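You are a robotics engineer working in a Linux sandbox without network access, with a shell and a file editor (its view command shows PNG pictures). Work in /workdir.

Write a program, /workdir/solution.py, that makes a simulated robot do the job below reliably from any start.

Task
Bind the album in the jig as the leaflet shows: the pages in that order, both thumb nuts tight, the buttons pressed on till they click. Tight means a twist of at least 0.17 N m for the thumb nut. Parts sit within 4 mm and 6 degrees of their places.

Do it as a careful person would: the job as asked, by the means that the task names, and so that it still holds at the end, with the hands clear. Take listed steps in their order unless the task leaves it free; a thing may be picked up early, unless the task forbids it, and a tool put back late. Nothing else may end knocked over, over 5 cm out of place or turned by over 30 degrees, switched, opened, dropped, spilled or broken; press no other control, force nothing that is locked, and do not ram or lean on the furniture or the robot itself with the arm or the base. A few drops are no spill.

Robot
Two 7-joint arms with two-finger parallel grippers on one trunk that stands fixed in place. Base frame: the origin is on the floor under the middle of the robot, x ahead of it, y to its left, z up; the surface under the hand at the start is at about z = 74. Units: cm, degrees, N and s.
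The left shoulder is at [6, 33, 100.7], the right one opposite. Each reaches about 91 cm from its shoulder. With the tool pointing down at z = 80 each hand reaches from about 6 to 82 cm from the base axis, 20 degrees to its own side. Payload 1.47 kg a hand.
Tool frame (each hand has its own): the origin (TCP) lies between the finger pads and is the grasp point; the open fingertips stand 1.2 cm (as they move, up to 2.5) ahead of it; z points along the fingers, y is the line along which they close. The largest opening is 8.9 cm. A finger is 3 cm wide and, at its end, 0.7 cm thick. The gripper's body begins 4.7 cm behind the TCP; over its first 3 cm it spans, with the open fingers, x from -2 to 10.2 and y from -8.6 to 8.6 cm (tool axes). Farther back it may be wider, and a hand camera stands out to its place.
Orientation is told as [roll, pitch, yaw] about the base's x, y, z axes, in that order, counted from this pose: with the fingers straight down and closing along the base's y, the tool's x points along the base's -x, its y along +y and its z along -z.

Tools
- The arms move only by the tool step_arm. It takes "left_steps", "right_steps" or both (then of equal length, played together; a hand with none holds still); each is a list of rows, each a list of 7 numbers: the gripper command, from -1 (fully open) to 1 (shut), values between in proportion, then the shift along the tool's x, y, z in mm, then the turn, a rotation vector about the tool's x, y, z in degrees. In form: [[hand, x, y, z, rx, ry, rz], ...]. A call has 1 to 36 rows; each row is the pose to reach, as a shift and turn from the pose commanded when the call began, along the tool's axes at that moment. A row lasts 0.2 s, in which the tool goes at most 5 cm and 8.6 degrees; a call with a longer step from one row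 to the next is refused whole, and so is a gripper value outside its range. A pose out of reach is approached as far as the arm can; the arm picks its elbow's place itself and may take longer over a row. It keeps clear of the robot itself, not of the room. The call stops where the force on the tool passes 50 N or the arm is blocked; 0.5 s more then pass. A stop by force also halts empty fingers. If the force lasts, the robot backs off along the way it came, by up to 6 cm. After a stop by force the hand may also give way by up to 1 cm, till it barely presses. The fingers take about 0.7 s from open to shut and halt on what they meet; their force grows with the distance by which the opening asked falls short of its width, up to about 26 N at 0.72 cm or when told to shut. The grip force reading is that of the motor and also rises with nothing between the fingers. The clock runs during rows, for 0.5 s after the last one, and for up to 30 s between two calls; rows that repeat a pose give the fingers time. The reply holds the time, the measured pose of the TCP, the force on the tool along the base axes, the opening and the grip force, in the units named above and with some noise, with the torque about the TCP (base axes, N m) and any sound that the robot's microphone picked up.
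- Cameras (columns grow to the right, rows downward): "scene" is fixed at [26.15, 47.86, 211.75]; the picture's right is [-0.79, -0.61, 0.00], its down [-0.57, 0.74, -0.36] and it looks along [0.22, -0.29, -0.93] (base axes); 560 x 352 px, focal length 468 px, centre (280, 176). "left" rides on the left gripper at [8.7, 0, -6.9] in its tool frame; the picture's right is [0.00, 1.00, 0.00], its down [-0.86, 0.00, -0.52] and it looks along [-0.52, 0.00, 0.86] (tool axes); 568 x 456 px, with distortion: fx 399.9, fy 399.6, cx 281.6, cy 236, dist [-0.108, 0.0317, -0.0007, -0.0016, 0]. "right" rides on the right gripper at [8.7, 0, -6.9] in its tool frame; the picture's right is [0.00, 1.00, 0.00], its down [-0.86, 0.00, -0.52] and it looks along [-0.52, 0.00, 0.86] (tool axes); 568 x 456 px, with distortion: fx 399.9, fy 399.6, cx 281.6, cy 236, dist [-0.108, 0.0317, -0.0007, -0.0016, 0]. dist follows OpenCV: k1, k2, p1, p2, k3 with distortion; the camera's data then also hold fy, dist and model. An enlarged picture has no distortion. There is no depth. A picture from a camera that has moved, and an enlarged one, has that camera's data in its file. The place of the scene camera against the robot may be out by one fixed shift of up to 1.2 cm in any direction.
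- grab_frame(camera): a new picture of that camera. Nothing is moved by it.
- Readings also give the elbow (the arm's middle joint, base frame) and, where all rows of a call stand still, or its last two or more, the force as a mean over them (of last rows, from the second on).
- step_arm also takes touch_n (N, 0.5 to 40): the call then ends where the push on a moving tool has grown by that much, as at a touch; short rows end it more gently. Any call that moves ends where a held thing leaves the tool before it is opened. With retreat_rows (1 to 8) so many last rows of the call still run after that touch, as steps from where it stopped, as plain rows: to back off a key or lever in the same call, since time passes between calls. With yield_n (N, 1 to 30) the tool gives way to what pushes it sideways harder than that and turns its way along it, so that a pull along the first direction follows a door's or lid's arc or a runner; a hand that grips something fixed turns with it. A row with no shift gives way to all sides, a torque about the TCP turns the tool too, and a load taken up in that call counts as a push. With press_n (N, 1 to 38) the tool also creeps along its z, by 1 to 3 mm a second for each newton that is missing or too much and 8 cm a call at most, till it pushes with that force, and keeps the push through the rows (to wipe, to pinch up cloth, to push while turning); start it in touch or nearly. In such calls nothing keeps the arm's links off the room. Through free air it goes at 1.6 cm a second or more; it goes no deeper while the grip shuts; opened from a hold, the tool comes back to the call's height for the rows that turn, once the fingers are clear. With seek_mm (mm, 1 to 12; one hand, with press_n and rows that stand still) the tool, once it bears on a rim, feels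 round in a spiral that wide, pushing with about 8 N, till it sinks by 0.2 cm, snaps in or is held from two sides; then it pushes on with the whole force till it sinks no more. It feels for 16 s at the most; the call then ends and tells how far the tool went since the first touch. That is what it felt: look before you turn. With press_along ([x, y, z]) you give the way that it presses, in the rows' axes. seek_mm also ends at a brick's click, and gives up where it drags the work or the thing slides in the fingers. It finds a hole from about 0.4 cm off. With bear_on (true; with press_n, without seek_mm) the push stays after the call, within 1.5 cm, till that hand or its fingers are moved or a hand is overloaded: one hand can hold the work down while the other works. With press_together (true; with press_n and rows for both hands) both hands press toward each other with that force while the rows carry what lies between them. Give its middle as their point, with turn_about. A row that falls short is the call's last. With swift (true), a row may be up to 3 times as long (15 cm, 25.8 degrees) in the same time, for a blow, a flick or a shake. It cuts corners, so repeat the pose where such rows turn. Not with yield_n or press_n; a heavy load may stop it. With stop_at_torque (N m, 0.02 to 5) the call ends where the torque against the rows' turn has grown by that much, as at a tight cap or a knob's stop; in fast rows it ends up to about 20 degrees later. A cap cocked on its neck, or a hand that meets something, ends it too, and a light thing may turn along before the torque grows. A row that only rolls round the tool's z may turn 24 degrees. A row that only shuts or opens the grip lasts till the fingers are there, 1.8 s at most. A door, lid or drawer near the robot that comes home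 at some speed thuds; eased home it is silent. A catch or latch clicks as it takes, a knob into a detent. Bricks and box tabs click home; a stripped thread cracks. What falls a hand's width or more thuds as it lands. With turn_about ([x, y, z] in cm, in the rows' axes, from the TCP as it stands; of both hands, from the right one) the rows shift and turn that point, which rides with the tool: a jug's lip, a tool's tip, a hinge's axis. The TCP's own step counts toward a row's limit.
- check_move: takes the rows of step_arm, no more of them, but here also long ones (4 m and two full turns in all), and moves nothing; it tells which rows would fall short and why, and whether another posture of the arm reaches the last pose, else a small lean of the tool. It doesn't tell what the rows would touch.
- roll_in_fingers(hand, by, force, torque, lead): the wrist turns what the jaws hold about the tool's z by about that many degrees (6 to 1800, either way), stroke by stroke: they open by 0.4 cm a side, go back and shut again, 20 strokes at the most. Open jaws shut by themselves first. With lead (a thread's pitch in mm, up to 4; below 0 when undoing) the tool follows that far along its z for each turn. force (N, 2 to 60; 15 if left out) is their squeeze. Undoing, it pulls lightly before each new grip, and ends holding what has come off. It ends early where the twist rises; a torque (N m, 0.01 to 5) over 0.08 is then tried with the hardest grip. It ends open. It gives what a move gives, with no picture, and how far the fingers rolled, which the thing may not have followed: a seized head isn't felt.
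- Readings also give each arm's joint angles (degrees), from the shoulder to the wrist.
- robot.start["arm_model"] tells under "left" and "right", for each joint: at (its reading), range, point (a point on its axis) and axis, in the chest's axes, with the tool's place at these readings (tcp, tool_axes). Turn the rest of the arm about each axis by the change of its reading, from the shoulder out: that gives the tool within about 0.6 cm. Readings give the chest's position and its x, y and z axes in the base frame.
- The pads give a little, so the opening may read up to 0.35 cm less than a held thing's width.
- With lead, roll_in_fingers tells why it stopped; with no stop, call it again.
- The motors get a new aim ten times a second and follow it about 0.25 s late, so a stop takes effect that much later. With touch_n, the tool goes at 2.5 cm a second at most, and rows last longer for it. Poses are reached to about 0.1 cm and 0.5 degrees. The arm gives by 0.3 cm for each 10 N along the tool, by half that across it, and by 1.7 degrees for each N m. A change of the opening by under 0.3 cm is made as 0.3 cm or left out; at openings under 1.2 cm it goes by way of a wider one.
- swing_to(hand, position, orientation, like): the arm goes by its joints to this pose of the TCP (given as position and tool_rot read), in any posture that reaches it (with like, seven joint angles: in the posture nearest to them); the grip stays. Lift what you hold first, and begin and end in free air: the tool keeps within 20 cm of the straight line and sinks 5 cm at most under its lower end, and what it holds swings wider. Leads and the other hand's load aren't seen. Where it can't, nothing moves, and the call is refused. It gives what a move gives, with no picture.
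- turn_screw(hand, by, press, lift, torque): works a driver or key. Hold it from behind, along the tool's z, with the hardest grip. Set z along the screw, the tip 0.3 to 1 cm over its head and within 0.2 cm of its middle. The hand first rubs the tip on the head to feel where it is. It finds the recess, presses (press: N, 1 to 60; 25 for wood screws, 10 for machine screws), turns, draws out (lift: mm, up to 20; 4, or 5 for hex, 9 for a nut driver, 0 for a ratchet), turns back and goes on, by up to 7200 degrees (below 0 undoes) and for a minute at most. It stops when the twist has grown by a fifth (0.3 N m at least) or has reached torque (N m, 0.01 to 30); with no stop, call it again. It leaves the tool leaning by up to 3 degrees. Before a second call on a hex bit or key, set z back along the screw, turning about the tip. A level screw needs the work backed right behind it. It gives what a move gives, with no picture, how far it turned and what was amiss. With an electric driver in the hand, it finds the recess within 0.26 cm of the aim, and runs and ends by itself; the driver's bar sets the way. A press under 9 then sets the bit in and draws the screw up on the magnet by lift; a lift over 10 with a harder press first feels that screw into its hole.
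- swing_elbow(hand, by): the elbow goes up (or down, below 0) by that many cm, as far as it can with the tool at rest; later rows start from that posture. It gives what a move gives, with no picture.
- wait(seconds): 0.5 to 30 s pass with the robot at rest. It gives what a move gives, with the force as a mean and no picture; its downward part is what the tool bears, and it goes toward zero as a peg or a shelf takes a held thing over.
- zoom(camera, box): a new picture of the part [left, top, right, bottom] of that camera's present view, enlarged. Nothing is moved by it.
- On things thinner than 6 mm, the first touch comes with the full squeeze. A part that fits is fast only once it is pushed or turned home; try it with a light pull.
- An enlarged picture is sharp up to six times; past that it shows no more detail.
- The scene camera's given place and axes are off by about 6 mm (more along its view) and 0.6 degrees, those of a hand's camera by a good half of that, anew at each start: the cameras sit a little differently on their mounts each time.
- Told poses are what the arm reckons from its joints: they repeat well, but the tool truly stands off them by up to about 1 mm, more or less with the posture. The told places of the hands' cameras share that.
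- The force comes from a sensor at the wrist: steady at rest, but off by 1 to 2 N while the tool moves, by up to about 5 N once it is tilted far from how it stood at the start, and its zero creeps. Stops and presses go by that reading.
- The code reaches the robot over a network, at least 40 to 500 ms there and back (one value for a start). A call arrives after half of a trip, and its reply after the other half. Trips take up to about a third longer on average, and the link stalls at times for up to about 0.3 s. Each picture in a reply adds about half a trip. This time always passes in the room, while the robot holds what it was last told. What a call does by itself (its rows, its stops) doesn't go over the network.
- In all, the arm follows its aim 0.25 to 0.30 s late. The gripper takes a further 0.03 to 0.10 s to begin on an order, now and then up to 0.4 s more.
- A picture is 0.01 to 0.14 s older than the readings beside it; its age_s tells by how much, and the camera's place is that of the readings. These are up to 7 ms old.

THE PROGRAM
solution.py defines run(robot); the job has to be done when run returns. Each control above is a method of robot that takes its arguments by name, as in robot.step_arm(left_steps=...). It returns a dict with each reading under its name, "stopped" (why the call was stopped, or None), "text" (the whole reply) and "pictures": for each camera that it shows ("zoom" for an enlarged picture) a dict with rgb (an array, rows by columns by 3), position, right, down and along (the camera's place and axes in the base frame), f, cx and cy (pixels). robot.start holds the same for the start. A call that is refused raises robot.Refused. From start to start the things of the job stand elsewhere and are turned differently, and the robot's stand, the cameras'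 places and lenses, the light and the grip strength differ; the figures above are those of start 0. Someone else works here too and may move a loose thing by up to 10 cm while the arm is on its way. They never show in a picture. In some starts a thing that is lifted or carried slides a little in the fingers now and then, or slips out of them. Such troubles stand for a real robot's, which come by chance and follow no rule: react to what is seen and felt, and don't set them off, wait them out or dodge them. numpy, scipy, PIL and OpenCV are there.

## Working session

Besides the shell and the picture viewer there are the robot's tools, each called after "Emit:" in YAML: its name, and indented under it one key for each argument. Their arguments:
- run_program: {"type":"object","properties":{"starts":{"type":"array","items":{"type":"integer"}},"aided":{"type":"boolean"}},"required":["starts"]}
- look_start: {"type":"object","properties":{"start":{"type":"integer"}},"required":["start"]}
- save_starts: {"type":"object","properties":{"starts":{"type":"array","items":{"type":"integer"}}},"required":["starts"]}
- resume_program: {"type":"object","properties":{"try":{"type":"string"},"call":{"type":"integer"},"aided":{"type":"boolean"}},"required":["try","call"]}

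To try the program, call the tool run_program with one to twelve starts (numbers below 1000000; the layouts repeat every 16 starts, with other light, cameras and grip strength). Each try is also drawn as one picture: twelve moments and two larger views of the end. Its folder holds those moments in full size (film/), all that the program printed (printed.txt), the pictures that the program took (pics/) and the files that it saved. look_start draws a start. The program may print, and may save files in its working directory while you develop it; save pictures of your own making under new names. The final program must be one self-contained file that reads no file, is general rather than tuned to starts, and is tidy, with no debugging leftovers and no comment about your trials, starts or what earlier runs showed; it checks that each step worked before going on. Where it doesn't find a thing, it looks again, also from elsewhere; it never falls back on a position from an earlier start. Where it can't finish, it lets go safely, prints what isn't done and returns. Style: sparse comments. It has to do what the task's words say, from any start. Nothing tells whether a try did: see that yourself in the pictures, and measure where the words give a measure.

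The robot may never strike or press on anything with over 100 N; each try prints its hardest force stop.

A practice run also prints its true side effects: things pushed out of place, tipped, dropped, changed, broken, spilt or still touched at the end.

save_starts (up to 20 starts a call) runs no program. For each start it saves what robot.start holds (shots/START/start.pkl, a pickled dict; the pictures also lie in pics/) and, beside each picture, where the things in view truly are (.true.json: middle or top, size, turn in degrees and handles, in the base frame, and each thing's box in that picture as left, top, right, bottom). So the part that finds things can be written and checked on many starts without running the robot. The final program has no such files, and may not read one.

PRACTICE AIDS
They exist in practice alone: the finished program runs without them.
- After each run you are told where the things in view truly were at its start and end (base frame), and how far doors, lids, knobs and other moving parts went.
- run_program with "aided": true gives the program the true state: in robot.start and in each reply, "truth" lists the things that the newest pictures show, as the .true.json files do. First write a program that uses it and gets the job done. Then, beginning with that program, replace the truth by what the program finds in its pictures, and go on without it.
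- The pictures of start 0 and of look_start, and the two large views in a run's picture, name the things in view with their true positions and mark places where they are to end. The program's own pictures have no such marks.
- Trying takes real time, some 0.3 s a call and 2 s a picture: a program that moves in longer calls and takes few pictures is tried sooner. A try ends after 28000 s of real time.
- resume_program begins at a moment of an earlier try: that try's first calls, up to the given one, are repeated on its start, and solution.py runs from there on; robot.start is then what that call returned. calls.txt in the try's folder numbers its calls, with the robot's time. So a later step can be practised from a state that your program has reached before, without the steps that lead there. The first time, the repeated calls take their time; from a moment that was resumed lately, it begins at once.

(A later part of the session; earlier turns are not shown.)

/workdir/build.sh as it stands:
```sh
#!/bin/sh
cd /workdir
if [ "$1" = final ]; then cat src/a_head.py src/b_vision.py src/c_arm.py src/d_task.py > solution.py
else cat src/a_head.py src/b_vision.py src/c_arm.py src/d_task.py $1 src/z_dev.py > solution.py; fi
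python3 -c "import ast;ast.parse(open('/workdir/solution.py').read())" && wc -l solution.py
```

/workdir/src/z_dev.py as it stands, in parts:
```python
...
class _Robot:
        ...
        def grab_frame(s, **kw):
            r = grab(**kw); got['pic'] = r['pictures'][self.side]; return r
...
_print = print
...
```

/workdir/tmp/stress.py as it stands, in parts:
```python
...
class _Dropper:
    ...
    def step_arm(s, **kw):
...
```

```bash
cd /workdir && cat > tmp/t24.py <<'E'


def run(robot):
    def show(tag, r):
        _print(tag, r['right_position'], r['right_tool_rot'], r['right_width'], r['right_ft_force'], r['right_torque'], r.get('heard'), r['stopped'])
    def look():
        p = robot.grab_frame(camera='right'); _print([(t['name'][:6], t['centre'], t['tilt']) for t in p['truth'] if t['name'][:4] in ('purp', 'oran') and 'nap' not in t['name'][7:10]])
    g, o = 1 - 2 * 1.05 / 8.88, 1 - 2 * 2.95 / 8.88
    show('held', robot.step_arm(right_steps=[[g, 0, 0, 0, 0, 0, 0]] * 10, press_n=8))
    show('open', robot.step_arm(right_steps=[[o, 0, 0, 0, 0, 0, 0]]))
    show('up', robot.step_arm(right_steps=[[o, 0, 0, -8, 0, 0, 0], [o, 0, 0, -16, 0, 0, 0]])); look()
    show('shut', robot.step_arm(right_steps=[[1, 0, 0, -16 * 0, 0, 0, 0]]))
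    show('touch', robot.step_arm(right_steps=[[1, 0, 0, 1.5 * k, 0, 0, 0] for k in range(1, 14)], touch_n=3))
    for f in (8, 12, 15, 18, 22, 26, 30):
        r = robot.step_arm(right_steps=[[1, 0, 0, 0, 0, 0, 0]] * 10, press_n=f, bear_on=True, press_along=[-0.21, 0.135, 0.97]); show(f, r)
        if r.get('heard'): break
    show('up', robot.step_arm(right_steps=[[1, 0, 0, -20, 0, 0, 0], [1, 0, 0, -40, 0, 0, 0]])); look()
E
./build.sh tmp/t24.py
```

```text
1331 solution.py
```

Emit:
resume_program:
  try: "022_start53"
  call: 501
  aided: true

```text
start 53: the program ran to its end; ended at 1403 s after 15 calls; force stops 0; side effects: none; picture: runs/025_start53/film.png
truly, at the start (base frame, cm): binding jig middle [59.0, 3.5, 74.7], turned -90.0 degrees; brown back cover middle [61.0, 37.2, 77.8], turned -90.0 degrees; spacer strip middle [49.4, 22.8, 75.5], turned 0.0 degrees; yellow album page middle [48.2, -28.1, 75.1], turned -93.0 degrees; spacer strip middle [55.2, 22.8, 75.5], turned 0.0 degrees; teal album page middle [50.4, 37.2, 75.1], turned -90.0 degrees; spacer strip middle [61.0, 22.8, 75.5], turned 0.0 degrees; red album page middle [71.6, 37.2, 75.1], turned -90.0 degrees; spacer strip middle [66.8, 22.8, 75.5], turned 0.0 degrees; blue album page middle [69.4, -29.3, 75.1], turned -93.0 degrees; spacer strip middle [72.6, 22.8, 75.5], turned 0.0 degrees; purple front cover middle [58.8, -28.7, 75.1], turned -93.0 degrees; thumb nut middle [65.1, -10.4, 74.9], turned 148.0 degrees; thumb nut middle [55.9, -9.8, 74.9], turned -81.0 degrees; pink snap button middle [65.6, -14.8, 75.6], turned 87.0 degrees; green snap button middle [60.6, -14.5, 75.6], turned 87.0 degrees
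truly, at the end (base frame, cm): binding jig middle [59.0, 3.5, 74.7], turned -90.0 degrees; brown back cover middle [59.0, 3.5, 78.0], turned -91.0 degrees; yellow album page middle [59.0, 3.5, 76.3], turned -91.0 degrees; teal album page middle [58.9, 3.5, 77.3], turned -91.0 degrees; red album page middle [59.0, 3.5, 78.2], turned -90.0 degrees; spacer strip middle [59.1, 9.4, 76.5], turned 90.0 degrees; blue album page middle [59.0, 3.5, 79.2], turned -91.0 degrees; purple front cover middle [59.1, 3.5, 80.2], turned -91.0 degrees; thumb nut middle [56.1, 9.5, 80.7], turned -123.0 degrees; thumb nut middle [62.1, 9.4, 80.7], turned 127.0 degrees; green snap button middle [60.6, -14.6, 75.6], turned 86.0 degrees; orange snap button middle [57.2, -1.0, 80.5], turned 70.0 degrees; album tray middle [59.1, -23.9, 74.6], turned -93.0 degrees; spacer tray middle [61.0, 31.0, 74.6], turned -90.0 degrees; album leaflet middle [88.0, 3.5, 87.3], turned -90.0 degrees; orange napkin middle [59.4, 60.0, 76.6], its own corners [[57.0, 66.9, 75.8], [44.6, 55.6, 74.0], [69.3, 55.0, 79.3], [68.2, 62.8, 74.0]], 29% lying open
held [56.27, -0.8, 83.13] [0.3, 0.2, 179.8] 1.91 [0.3, 0.8, 7.7] [-0.11, 0.01, 0.04] None None
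open [56.25, -0.81, 83.15] [0.4, 0.1, 179.8] 2.96 [0.4, 0.7, 0.0] [-0.07, 0.01, 0.04] None None
up [56.11, -0.85, 84.11] [1.0, 0.0, 179.8] 2.96 [0.5, 1.0, -0.3] [-0.1, 0.04, 0.03] None None
[('purple', [59.1, 3.5, 80.2], 0), ('orange', [56.5, -0.8, 80.8], 18)]
shut [56.11, -0.85, 84.11] [1.0, 0.0, 179.8] 0.0 [0.6, 0.9, -0.1] [-0.09, 0.04, 0.03] None None
touch [56.11, -0.77, 84.0] [1.0, 0.0, 179.8] 0.0 [0.5, 0.9, 0.3] [-0.08, 0.05, 0.04] None stopped in row 4 (right hand): the force on the tool changed by as much as was asked; the commanded pose now lies on the row's line, as far along as the tool got
8 [56.15, -0.82, 83.92] [0.7, 0.5, 179.8] 0.0 [0.3, 1.1, 7.9] [-0.06, 0.07, 0.03] None None
12 [56.19, -0.83, 83.91] [0.7, 0.6, 179.8] 0.0 [1.0, 1.1, 10.7] [-0.09, 0.02, 0.04] None None
15 [56.25, -0.81, 83.84] [0.5, 0.9, 179.8] 0.0 [1.0, 1.2, 15.7] [-0.1, 0.0, 0.04] None None
18 [56.36, -0.85, 83.81] [-0.1, 1.2, 179.6] 0.0 [2.4, 1.3, 18.4] [-0.11, -0.06, 0.04] None None
22 [56.17, -0.88, 83.47] [-0.1, 1.5, 179.6] 0.0 [0.1, -0.3, 22.1] [-0.07, -0.19, 0.04] None None
26 [56.19, -0.83, 83.45] [-0.2, 1.8, 179.6] 0.0 [-1.1, -0.9, 27.0] [-0.07, -0.24, 0.03] None None
30 [56.23, -0.82, 83.44] [-0.4, 2.1, 179.7] 0.0 [-1.0, 0.0, 30.5] [-0.06, -0.23, 0.04] None None
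up [55.38, -1.29, 84.82] [0.6, 0.0, 179.7] 0.0 [0.8, 0.6, 0.0] [-0.05, 0.07, 0.04] None None
[('purple', [59.1, 3.5, 80.2], 0), ('orange', [57.2, -1.0, 80.5], 0)]
calls 15 real 117 s | sim 1402.9
```

```bash
cd /workdir; ls; wc -l src/*.py; cat build.sh; cat src/a_head.py
```

```text
base.py
build.sh
data
exp.py
geo.py
pics
runs
shots
solution.py
src
src_old1
src_old2
src_old3
start0
tmp
   89 src/a_head.py
  425 src/b_vision.py
  191 src/c_arm.py
  475 src/d_task.py
  134 src/z_dev.py
 1314 total
#!/bin/sh
cd /workdir
if [ "$1" = final ]; then cat src/a_head.py src/b_vision.py src/c_arm.py src/d_task.py > solution.py
else cat src/a_head.py src/b_vision.py src/c_arm.py src/d_task.py $1 src/z_dev.py > solution.py; fi
python3 -c "import ast;ast.parse(open('/workdir/solution.py').read())" && wc -l solution.py
"""Binds the post-bound album in its jig. Lengths are in cm, angles in degrees, poses are 4 x 4."""
import re
from contextlib import suppress
from itertools import islice, product

import cv2
import numpy as np
from scipy import fft, ndimage
from scipy.optimize import least_squares
from scipy.spatial.transform import Rotation

DOWN = np.diag([-1.0, 1.0, -1.0, 1.0])


# Poses

def shift(x=0.0, y=0.0, z=0.0):
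    T = np.eye(4)
    T[:3, 3] = x, y, z
    return T


def turn(x=0.0, y=0.0, z=0.0):
    T = np.eye(4)
    T[:3, :3] = cv2.Rodrigues(np.radians(np.array([x, y, z], float)))[0]
    return T


def flat(x, y, z, yaw=0.0):
    return shift(x, y, z) @ turn(z=yaw)


def pose(d):
    return shift(*d[:3]) @ turn(*d[3:])


def nudged(T, d):
    """T shifted by d[:3] and turned about its own origin by d[3:], both along the base axes."""
    return shift(*(T[:3, 3] + d[:3])) @ turn(*d[3:]) @ shift(*-T[:3, 3]) @ T


def offset(A, B):
    """The d for which nudged(A, d) is B."""
    spin = Rotation.from_matrix(B[:3, :3] @ A[:3, :3].T).as_rotvec(degrees=True)
    return np.r_[B[:3, 3] - A[:3, 3], spin]


def apply(T, points):
    return np.asarray(points, float) @ T[:3, :3].T + T[:3, 3]


def inv(T):
    return np.linalg.inv(T)


def wrap(angle, period=360.0):
    return (angle + period / 2) % period - period / 2


def yaw_of(T):
    return np.degrees(np.arctan2(T[1, 0] - T[0, 1], T[0, 0] + T[1, 1]))


def tilt_of(T):
    return np.degrees(np.arccos(np.clip(T[2, 2], -1, 1)))


def lean_of(T):
    return offset(flat(0, 0, 0, yaw_of(T)), T)[3:]


def gap(A, B):
    return np.hypot(*(A[:2, 3] - B[:2, 3]))


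def aimed_at(camera, z):
    return camera[:2, 3] + camera[:2, 2] * (z - camera[2, 3]) / camera[2, 2]


def crossing(eyes, points):
    """Where the rays from the eyes through the points pass closest."""
    rays = [(point - eye) / np.linalg.norm(point - eye) for eye, point in zip(eyes, points)]
    across = [np.eye(3) - np.outer(ray, ray) for ray in rays]
    return np.linalg.solve(sum(across), sum(A @ eye for A, eye in zip(across, eyes)))


def fingertip(opening):
    """How far the fingertips stand ahead of the TCP."""
    return np.sqrt(5.25 ** 2 - (opening / 2 - 1) ** 2) - 2.72
```

```bash
cd /workdir; cat src/d_task.py
```

```text
# The job

SURVEY = [(62, 6), (62, 34), (62, -20)]
WIDER = [(66, 46), (66, 20), (66, -6), (66, -32), (46, 46), (46, 20), (46, -6), (46, -32), (34, 6)]


def leaflet():
    """The parts in their order, each with the poses that it may take in the back cover's frame."""
    steps, z = [(BACK, [np.eye(4)])], BACK.thickness
    for sheet in PAGES + [FRONT]:
        steps += [(SPACER, [flat(POST_X, 0, z, yaw) for yaw in (90, -90)]), (sheet, [shift(z=z + SPACER.height)])]
        z += SPACER.height + sheet.thickness
    steps += [(NUT, [flat(POST_X, y, z, yaw) for yaw in range(0, 360, 30)]) for y in (-POST_Y, POST_Y)]
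    return steps + [(button, [flat(STUD_X, y, z, yaw) for yaw in (90, -90)]) for button, y in zip(BUTTONS, (-3, 0, 3))]


def seats_in_reach(arm, album, part, seats):
    return [seat for seat in seats if arm.can(album @ seat @ part.grasp(), POST_TOP + 2 - seat[2, 3])]


class Stuck(Exception):
    """A step could not be done."""


class Amiss(Exception):
    """This try has failed: the part has to be put down or looked for, and taken anew."""


class Binder:
    def __init__(self, robot):
        self.robot = robot
        self.arms = [Arm(robot, side) for side in ('left', 'right')]
        self.arm = None
        self.table = 74.0
        self.places, self.fitted = {}, []
        # The back cover's place: as first measured, and as the last close look showed it.
        self.anchor = self.album = None
        self.adrift = False
        self.begin(None, [np.eye(4)])

    def begin(self, part, seats):
        self.part, self.seats, self.stack = part, seats, seats[0][2, 3]
        self.spot, self.bumps, self.tries = None, [], 0

    # Getting about

    def transfer(self, arm, T):
        T, high = arm.within_reach(T, 0.3), self.table + 16
        if gap(arm.aim, T) > 8 or abs(arm.joints[2]) > 45:
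            if arm.aim[2, 3] < high - 0.5:
                arm.rise(high - arm.aim[2, 3])
            arm.swing(arm.within_reach(shift(z=max(0, high - T[2, 3])) @ T, 1.0))
        arm.travel(T, lambda P: self.table + 11)

    def park(self, arm):
        self.transfer(arm, flat(40, 38 * np.sign(arm.shoulder[1]), self.table + 22, 180) @ DOWN)

    def move(self, arm, T):
        """Brings an empty hand to T, with the other one out of the way."""
        for other in self.arms:
            if other is not arm and self.arm in (None, other):
                self.park(other)
        self.arm = arm
        self.transfer(arm, T)

    def skyline(self, T, radius):
        """How high things may stand within this radius of T."""
        x, y = np.abs(apply(inv(self.anchor), T[:3, 3])[:2] - [[0, 0], [POST_X, 0]]).T
        if self.stack and np.hypot(x[1], max(0, y[1] - POST_Y)) < radius + 1.5:
            return JIG_PLATE + POST_TOP + 0.2
        if np.hypot(max(0, x[0] - 7), max(0, y[0] - 4.7)) < radius:
            return max(2.1, JIG_PLATE + self.stack + 0.9)
        return 2.1

    def carry(self, T):
        """Keeps the held part just over whatever is on its way."""
        def floor(P):
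            hang = P[2, 3] - self.part.lowest(P @ self.arm.hold)
            return self.table + self.skyline(P, max(self.part.radius, 3) + 1) + 0.8 + hang

        self.arm.travel(self.arm.within_reach(T, 0.3), floor)

    # Finding things

    def overlook(self, point, yaw=180):
        arm = self.arms[int(point[1] < 0)]
        T = flat(*point, self.table + 24, yaw) @ DOWN @ turn(y=14)
        arm.opening = arm.span
        self.move(arm, shift(*(point - aimed_at(T @ arm.mount, self.table))) @ T)
        return arm.look()

    def survey(self):
        views = [self.overlook(np.array(point)) for point in SURVEY]
        for part in [JIG, SPACER, NUT] + SHEETS + BUTTONS:
            self.places[part] = distinct([match for view in views for match in detect(view, part, 24, self.table)])

    def unclaimed(self, part, matches):
        """Leaves out the parts of this kind that are known to lie elsewhere or are fitted."""
        known = self.places[part] + [T for kind, T in self.fitted if kind is part is NUT]
        return [T for T in distinct(matches) if all(gap(T, P) > 1.7 for P in known)]

    def search(self, part, near):
        """Looks round the place where the part was last, and then over the whole table."""
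        for yaw in (180, 120, 240) if near is not None else ():
            view = self.overlook(near[:2, 3], yaw)
            found = (self.unclaimed(part, detect(view, part, 24, self.table))
                     or self.unclaimed(part, hunt(view, part, near[:2, 3], self.table))[:1])
            if found:
                return min(found, key=lambda T: gap(T, near))
        if self.places[part]:
            return self.places[part].pop(0)
        for point in SURVEY + WIDER:
            found = self.unclaimed(part, detect(self.overlook(np.array(point)), part, 24, self.table))
            if found:
                return found[0]
        raise Stuck('the %s was not found' % part.name)

    def recognise(self, view, part, T):
        """The part's pose if this picture shows it at T or close by."""
        support, seen = sight(view, part, T, self.table)
        likely = support > part.sure - 0.1 * (tilt_of(seen) > 10) and part.looks_right(view, seen)
        matches = [(support, seen)] if likely else []
        if support < 0.8 or not likely:
            matches += detect(view, part, 14, self.table)
        return min(self.unclaimed(part, matches), key=lambda P: gap(P, T), default=None)

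    # Getting ready

    def free_spot(self):
        return flat(self.anchor[0, 3] - 21, self.anchor[1, 3], self.table, 180)

    def feel_table(self, arm):
        arm.opening = 2.0
        T = shift(z=fingertip(arm.opening)) @ self.free_spot() @ DOWN
        self.move(arm, shift(z=1.2) @ T)
        if not arm.play(arm.line(arm.aim, shift(z=-1.2) @ T, 0.1), touch_n=2):
            self.table = arm.pose[2, 3] - fingertip(arm.width)

    def calibrate(self, arm):
        """Corrects the camera's mount from three looks at a sheet, with the hand rolled between them."""
        def misfit(p):
            for view in views:
                view.camera = view.tool @ nudged(arm.mount, p[:6])
            points = apply(flat(*p[6:8], self.table + TRAY, p[8]), marks)
            return np.r_[np.ravel([view.project(points) - seen for view, seen in zip(views, pixels)]), p[:6] / 0.4]

        marks = np.array([[x, y, 0.25] for x in (-7, 0, 7) for y in (-4.7, 4.7)])
        sheets = [(part, T) for part in SHEETS[1:] for T in self.places[part][:1]]
        arm.opening = arm.span
        for part, T in 2 * sorted(sheets, key=lambda sheet: -arm.slack(sheet[1] @ DOWN))[:3]:
            views, pixels = [], []
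            for roll in (120, 0, -120):
                self.move(arm, flat(*T[:2, 3], self.table + 12, arm.bearing(T) + 180 + roll) @ DOWN)
                views.append(arm.look())
                rough = candidates(views[-1], part, [T], 4, part.cell, 1) or [T]
                support, seen = settle(views[-1], part, rough[0])
                if support < 0.7:
                    break
                pixels.append(views[-1].project(apply(seen, marks)))
            else:
                result = least_squares(misfit, np.r_[np.zeros(6), T[:2, 3], yaw_of(T)])
                if np.abs(result.fun).max() < 2.5:
                    arm.mount = nudged(arm.mount, result.x[:6])
                    return
        raise Stuck('the %s camera could not be checked' % arm.side)

    def find_jig(self):
        arm, T = self.arms[0], self.anchor
        for _ in range(3):
            arm.opening = arm.span
            self.move(arm, flat(*T[:2, 3], self.table + 17, arm.bearing(T) + 180) @ DOWN @ shift(-4) @ turn(y=14))
            seen = self.recognise(arm.look(), JIG, flat(*T[:2, 3], self.table, yaw_of(T)))
            if seen is not None and gap(seen, T) < 3:
                seen = max(JIG.twins(seen), key=lambda P: P[:2, 0] @ self.anchor[:2, 0])
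                self.anchor = self.album = flat(*seen[:2, 3], self.table + JIG_PLATE, yaw_of(seen))
                self.adrift = False
                return
            T = self.search(JIG, None) if seen is None else seen
        raise Stuck('the jig was not found')

    def awkwardness(self, album):
        """Grows with the steps that an arm can't reach, and with the spine lying away from the robot."""
        able = [sum(bool(seats_in_reach(arm, album, *step)) for arm in self.arms) for step in leaflet()]
        return sum((100, 1, 0)[count] for count in able) - 6 * album[0, 0]

    def prepare(self):
        self.survey()
        self.anchor = min(JIG.twins(self.search(JIG, None) @ shift(z=JIG_PLATE)), key=self.awkwardness)
        self.places[JIG] = []
        for arm in self.arms[::-1]:
            self.feel_table(arm)
            self.calibrate(arm)
        self.find_jig()

    # Taking and putting down

    def fingers(self, T):
        return apply(T, [[0, side * (self.part.width / 2 + 1), 0] for side in (-1, 1)])[:, :2]

    def plan_grasp(self, T, change=1000):
        """The best arm, tool pose and pose of the part for taking it at T. change is the cost of changing arms."""
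        part, options = self.part, []
        others = [P for kind in [NUT] + BUTTONS for P in self.places[kind]] + [P for kind, P in self.fitted if not kind.period]
        others = [P[:2, 3] for P in others] + self.bumps
        for arm in self.arms:
            detour = 0 if seats_in_reach(arm, self.anchor, part, self.seats) else 20
            for twin in part.twins(T):
                middle, tilt = apply(twin, [0, 0, part.height / 2]), lean_of(twin)
                crowding = sum(max(0, 3.2 - np.linalg.norm(finger - P)) for finger in self.fingers(twin) for P in others)
                outward = turn(z=arm.bearing(T) - yaw_of(twin))[:3, 0]
                # A long part that leans is followed as far as the arm can; the hand leans to reach further.
                for follow, lean in product((1, 0.6, 0.3) if part.period and tilt_of(T) > 2 else (0,),
                                            range(0, part.most_lean + 1, 3)):
                    base = shift(*middle) @ turn(*follow * tilt) @ turn(z=yaw_of(twin))
                    base = base @ shift(z=0.015 * (1 - follow) * tilt_of(T) - part.height / 2)
                    tool = base @ part.grasp(turn(lean * outward[1], -lean * outward[0]))
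                    if arm.can(tool):
                        askew = lean * (1 + abs(outward[1])) + (1 - follow) * np.degrees(abs(twin[2, 1]))
                        cost = max(detour, 25 * (lean > 0)) + askew + 5 * crowding + abs(arm.winding(tool)) / 60
                        options.append((cost + 30 * (0 < follow < 1) + change * (arm is not self.arm), arm, tool, twin))
                        break
        if not options:
            raise Stuck('the %s is out of reach' % part.name)
        return min(options, key=lambda option: option[0])[1:]

    def approach(self):
        """Looks at the part from high and low over it. Gives both views with the poses seen in them,
        or nothing if the part lies so differently that the hand has to come anew."""
        part, looks = self.part, []
        arm, tool, _ = self.plan_grasp(self.spot, 0.5)
        higher = 1.5 * (self.tries % 3)
        for low in (False, True):
            if low:
                arm.opening = min(arm.span, part.width + (0.5 if self.bumps else part.play))
                arm.travel(arm.within_reach(shift(z=3 + higher) @ tool, 0.3), lambda P, z=arm.aim[2, 3]: z - 0.1)
            else:
                arm.opening = arm.span
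                height = max(7, self.table + 11 - tool[2, 3]) + higher
                self.move(arm, shift(z=height) @ tool @ shift(0 if part.period else -4))
            view = arm.look()
            seen = self.recognise(view, part, self.spot)
            if seen is None:
                raise Amiss
            moved, self.spot = gap(seen, self.spot), seen
            best, better, _ = self.plan_grasp(seen)
            if moved > 1.5 or best is not arm or (low and part.period and np.abs(offset(tool, better)[3:]).max() > 15):
                return None
            tool = better
            looks.append((view, seen))
        return looks

    def take(self):
        """Grips the part. False if it was hard to get at, so that it sits badly in the fingers."""
        part, looks = self.part, None
        for _ in range(4):
            looks = looks or self.approach()
        if not looks:
            raise Amiss
        arm, (view, T), level = self.arm, looks[1], True
        if not part.period:
            tops = [apply(seen, [0, 0, part.height]) for _, seen in looks]
            T = shift(*(crossing([view.camera[:3, 3] for view, _ in looks], tops) - tops[1])) @ T
            z = self.table + min(part.levels, key=lambda z: abs(self.table + z - T[2, 3]))
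            level = tilt_of(T) < 8 and abs(T[2, 3] - z) < 0.3
            if level:
                T = fit(view, part, flat(*T[:2, 3], z, yaw_of(T)), [0.3, 0.3, 0, 0, 0, 0])
        best, tool, T = self.plan_grasp(T)
        if best is not arm:
            raise Amiss
        if np.abs(offset(arm.aim, tool)[3:]).max() > 3:
            arm.travel(shift(z=3) @ tool, lambda P: 0)
        height = arm.sink(tool, 0.0, [0.0])
        if height < part.height - part.grip_z - 0.2:
            arm.set_opening(part.width - 0.9)
            if abs(arm.width - part.width) < 0.3:
                arm.held, arm.hold = arm.width, inv(arm.pose) @ T
                arm.hold[1, 3] = 0
                askew = tilt_of(part.grasp() @ arm.hold)
                return askew < 8 if part.period else level and askew < 2 and height < 0.25
            arm.set_opening(part.width + part.play)
        self.bumps += list(self.fingers(T))
        arm.rise(4)
        raise Amiss

    def release(self):
        self.spot = self.arm.pose @ self.arm.hold
        self.arm.set_opening(self.part.width + 1.0)
        self.arm.rise(6.5)

    def put_down(self):
        """Lays the part on the free spot, where both arms reach it."""
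        tool = self.free_spot() @ self.part.grasp()
        tool = shift(z=self.table - self.part.lowest(tool @ self.arm.hold)) @ tool
        self.carry(shift(z=2.5) @ tool)
        self.arm.sink(tool, -0.6, [0.3, 0.0], 2.5)
        self.release()
        self.spot, self.bumps = flat(*self.spot[:2, 3], self.table, yaw_of(self.spot)), []

    # Fitting things

    def over_seat(self, seat):
        """The tool's pose with the held part on this seat."""
        return self.album @ seat @ inv(self.arm.hold)

    def look_at_load(self):
        """Measures how the part sits in the fingers. Gives the view."""
        arm, part, view = self.arm, self.part, self.arm.look()
        freedom = [0.3, 0.1, 0.2, 1 if part.radius > 5 else 0.05, 2, 1] if part.period else [0.3, 0.1, 0.02, 0, 0, 0]
        T = view.tool @ arm.hold
        support, seen = best_fit(view, part, T, freedom, [np.eye(4)], 0.3)
        if support < 0.75 and part.period:
            slides = [pose([x, 0, z, 0, pitch, 0])
                      for x in (0, -0.5, 0.5, -1, 1) for z in (0, -0.3) for pitch in (0, -5, 5, -10, 10)]
            support, seen = best_fit(view, part, T, freedom, slides, 0.3)
        if support < 0.55:
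            raise Amiss
        arm.hold = inv(view.tool) @ seen
        if tilt_of(part.grasp() @ arm.hold) > 8 or (not part.period and abs(arm.hold[0, 3]) > 0.17):
            raise Amiss
        return view

    def find_album(self, view, mark, base, freedom):
        """Measures the album by a mark that has the pose base in it."""
        starts = [shift(x, y) for x in (0, -0.2, 0.2) for y in (0, -0.2, 0.2)]
        support, T = best_fit(view, mark, self.anchor @ base, freedom, starts, 0.02)
        if support < 0.45:
            self.adrift = True
            raise Amiss
        self.album = T @ inv(base)

    def find_posts(self, view, foot):
        sides = (np.sign(self.seats[0][1, 3]),) if self.part is NUT else (-1, 1)
        self.find_album(view, Posts(foot, sides), np.eye(4), [0.3, 0.3, 0.03, 0, 0, len(sides) - 1])

    def peek(self, seat, height, back, out=0.0):
        """Holds the part beside its seat, where one picture shows both. Gives it with the part masked out."""
        self.carry(self.album @ shift(-out, 0, height) @ seat @ inv(self.arm.hold) @ shift(-back))
        view = self.look_at_load()
        T = view.tool @ self.arm.hold
        view.hide(apply(T, self.part.edges(view.eye(T))[:, :3]), 4)
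        return view

    def on_seat(self, T, across, height):
        miss = offset(self.album @ self.seats[0], T)
        turned = self.part.period and max(tilt_of(T), abs(wrap(yaw_of(T) - yaw_of(self.album @ self.seats[0]), self.part.period)))
        return np.hypot(*miss[:2]) < across and abs(miss[2]) < height and turned < (1.5 if self.part is BACK else 4)

    def seated(self, T):
        return self.on_seat(T, 0.35, 0.25 if self.part is BACK else 0.5)

    def check(self, seat):
        """Lets go and looks whether the part sits where it belongs."""
        self.release()
        part, view = self.part, self.arm.look()
        freedom = [0.5, 0.5, 0.3, 2, 2, 2] if part.period else [0.3, 0.3, 0.03, 0, 0, 0]
        support, self.spot = best_fit(view, part, self.album @ seat, freedom, [np.eye(4)], 0.3)
        if support < 0.55 or not self.seated(self.spot):
            raise Amiss

    def lay_back(self, seat):
        self.find_album(self.peek(seat, 4.5, 0.2), JIG, shift(z=-JIG_PLATE), [0.3, 0.3, 0.03, 0, 0, 1])
        self.arm.hover(self.over_seat(seat), 1.1)
        self.arm.sink(self.over_seat(seat), -0.2, [0.5, 0.0], 4)
        self.check(seat)

    def pass_tips(self, seat, back, out=0.0):
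        """Brings the part's holes over the posts and a little way down them."""
        arm, tips = self.arm, POST_TOP - self.stack
        for _ in range(3):
            self.find_posts(self.peek(seat, tips + 1.5, back, out), self.stack)
            arm.hover(self.over_seat(seat), tips + 0.5)
            if arm.sink(self.over_seat(seat), tips - 0.9, [tips, tips - 0.5 * (self.part is NUT)]) < tips - 0.28:
                return
            arm.rise(1)
        raise Amiss

    def thread(self, seat):
        arm, part = self.arm, self.part
        self.pass_tips(seat, *((3.5, 3.0) if part is SPACER else (7.8 - part.grip_x + POST_X,)))
        for attempt in range(6):
            if attempt or part is not SPACER:
                view = self.look_at_load()
                holes = apply(inv(self.album) @ arm.pose @ arm.hold, [0 if part is SPACER else POST_X, 0, 0])[2]
                if holes > POST_TOP - 0.25:
                    raise Amiss
                if holes + part.thickness < POST_TOP - 0.3:
                    self.find_posts(view, holes + part.thickness)
            if arm.sink(self.over_seat(seat), -0.2, [POST_TOP - THREAD - self.stack, 0.0]) < 0.2:
                break
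            arm.rise(0.3)
        self.check(seat)

    def screw_on(self, seat):
        arm = self.arm
        if not self.on_seat(arm.pose @ arm.hold, 0.4, 1.0):
            self.pass_tips(seat, 5.0)
        stopped = None
        for _ in range(6):
            if not stopped and (arm.pose @ arm.hold)[2, 3] > (self.album @ seat)[2, 3] - 0.3:
                stopped = arm.roll(1800)
        self.check(seat)
        if 'torque' not in (stopped or ''):
            raise Amiss

    def press_on(self, seat):
        arm = self.arm
        self.find_album(self.peek(seat, 2.5, 4), FRONT, shift(z=self.stack - FRONT.thickness), [0.3, 0.3, 0.1, 1, 1, 1])
        arm.hover(self.over_seat(seat), 1.0)
        arm.sink(self.over_seat(seat), -0.2, [0.4, 0.1])
        for options in ({'press_n': 20}, {'press_n': 30, 'seek_mm': 4}):
            arm.play([arm.aim] * 10, **options)
            if re.search('snap|click', str(arm.reply.get('heard'))):
                self.release()
                return
        raise Amiss

    def fit_part(self):
        neat = self.take()
        arm, part = self.arm, self.part
        seats = seats_in_reach(arm, self.anchor, part, self.seats)
        if not (part is NUT and self.on_seat(arm.pose @ arm.hold, 0.4, 1.0)):
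            arm.rise(1.5)
            if not (neat and seats):
                raise Amiss
        seat = min(seats or self.seats, key=lambda seat: abs(arm.winding(self.anchor @ seat @ DOWN)))
        way = {BACK: self.lay_back, NUT: self.screw_on}.get(part, self.press_on if part in BUTTONS else self.thread)
        way(seat)

    def install(self, part, seats):
        """Tries until the part is on one of its seats."""
        self.begin(part, seats)
        for self.tries in range(10):
            try:
                if self.arm.held:
                    self.put_down()
                    if self.adrift:
                        self.find_jig()
                else:
                    self.spot = self.search(part, self.spot)
                if not (part.period and self.seated(self.spot)):
                    self.fit_part()
            except Slipped:
                self.spot = self.arm.pose @ self.arm.hold
            except (Amiss, Blocked):
                continue
            else:
                if part is BACK:
                    self.anchor = self.album = flat(*self.spot[:2, 3], self.anchor[2, 3], yaw_of(self.spot))
                self.fitted.append((part, self.anchor @ seats[0]))
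                return
        raise Stuck('the %s could not be fitted' % part.name)

    def clear_off(self):
        if self.arm is not None:
            with suppress(Slipped, Blocked, self.robot.Refused):
                if self.arm.held:
                    self.put_down()
            with suppress(Slipped, Blocked, self.robot.Refused):
                if self.arm.held:
                    self.arm.sink(self.arm.aim, self.table + 2 - self.arm.aim[2, 3], [])
                    self.release()
                self.park(self.arm)


def run(robot):
    binder, steps = Binder(robot), leaflet()
    try:
        binder.prepare()
        for step in steps:
            binder.install(*step)
    except (Stuck, Blocked, robot.Refused) as reason:
        print('Stopped: %s. Not fitted: %s.' % (reason, ', '.join(part.name for part, _ in steps[len(binder.fitted):])))
    binder.clear_off()
```

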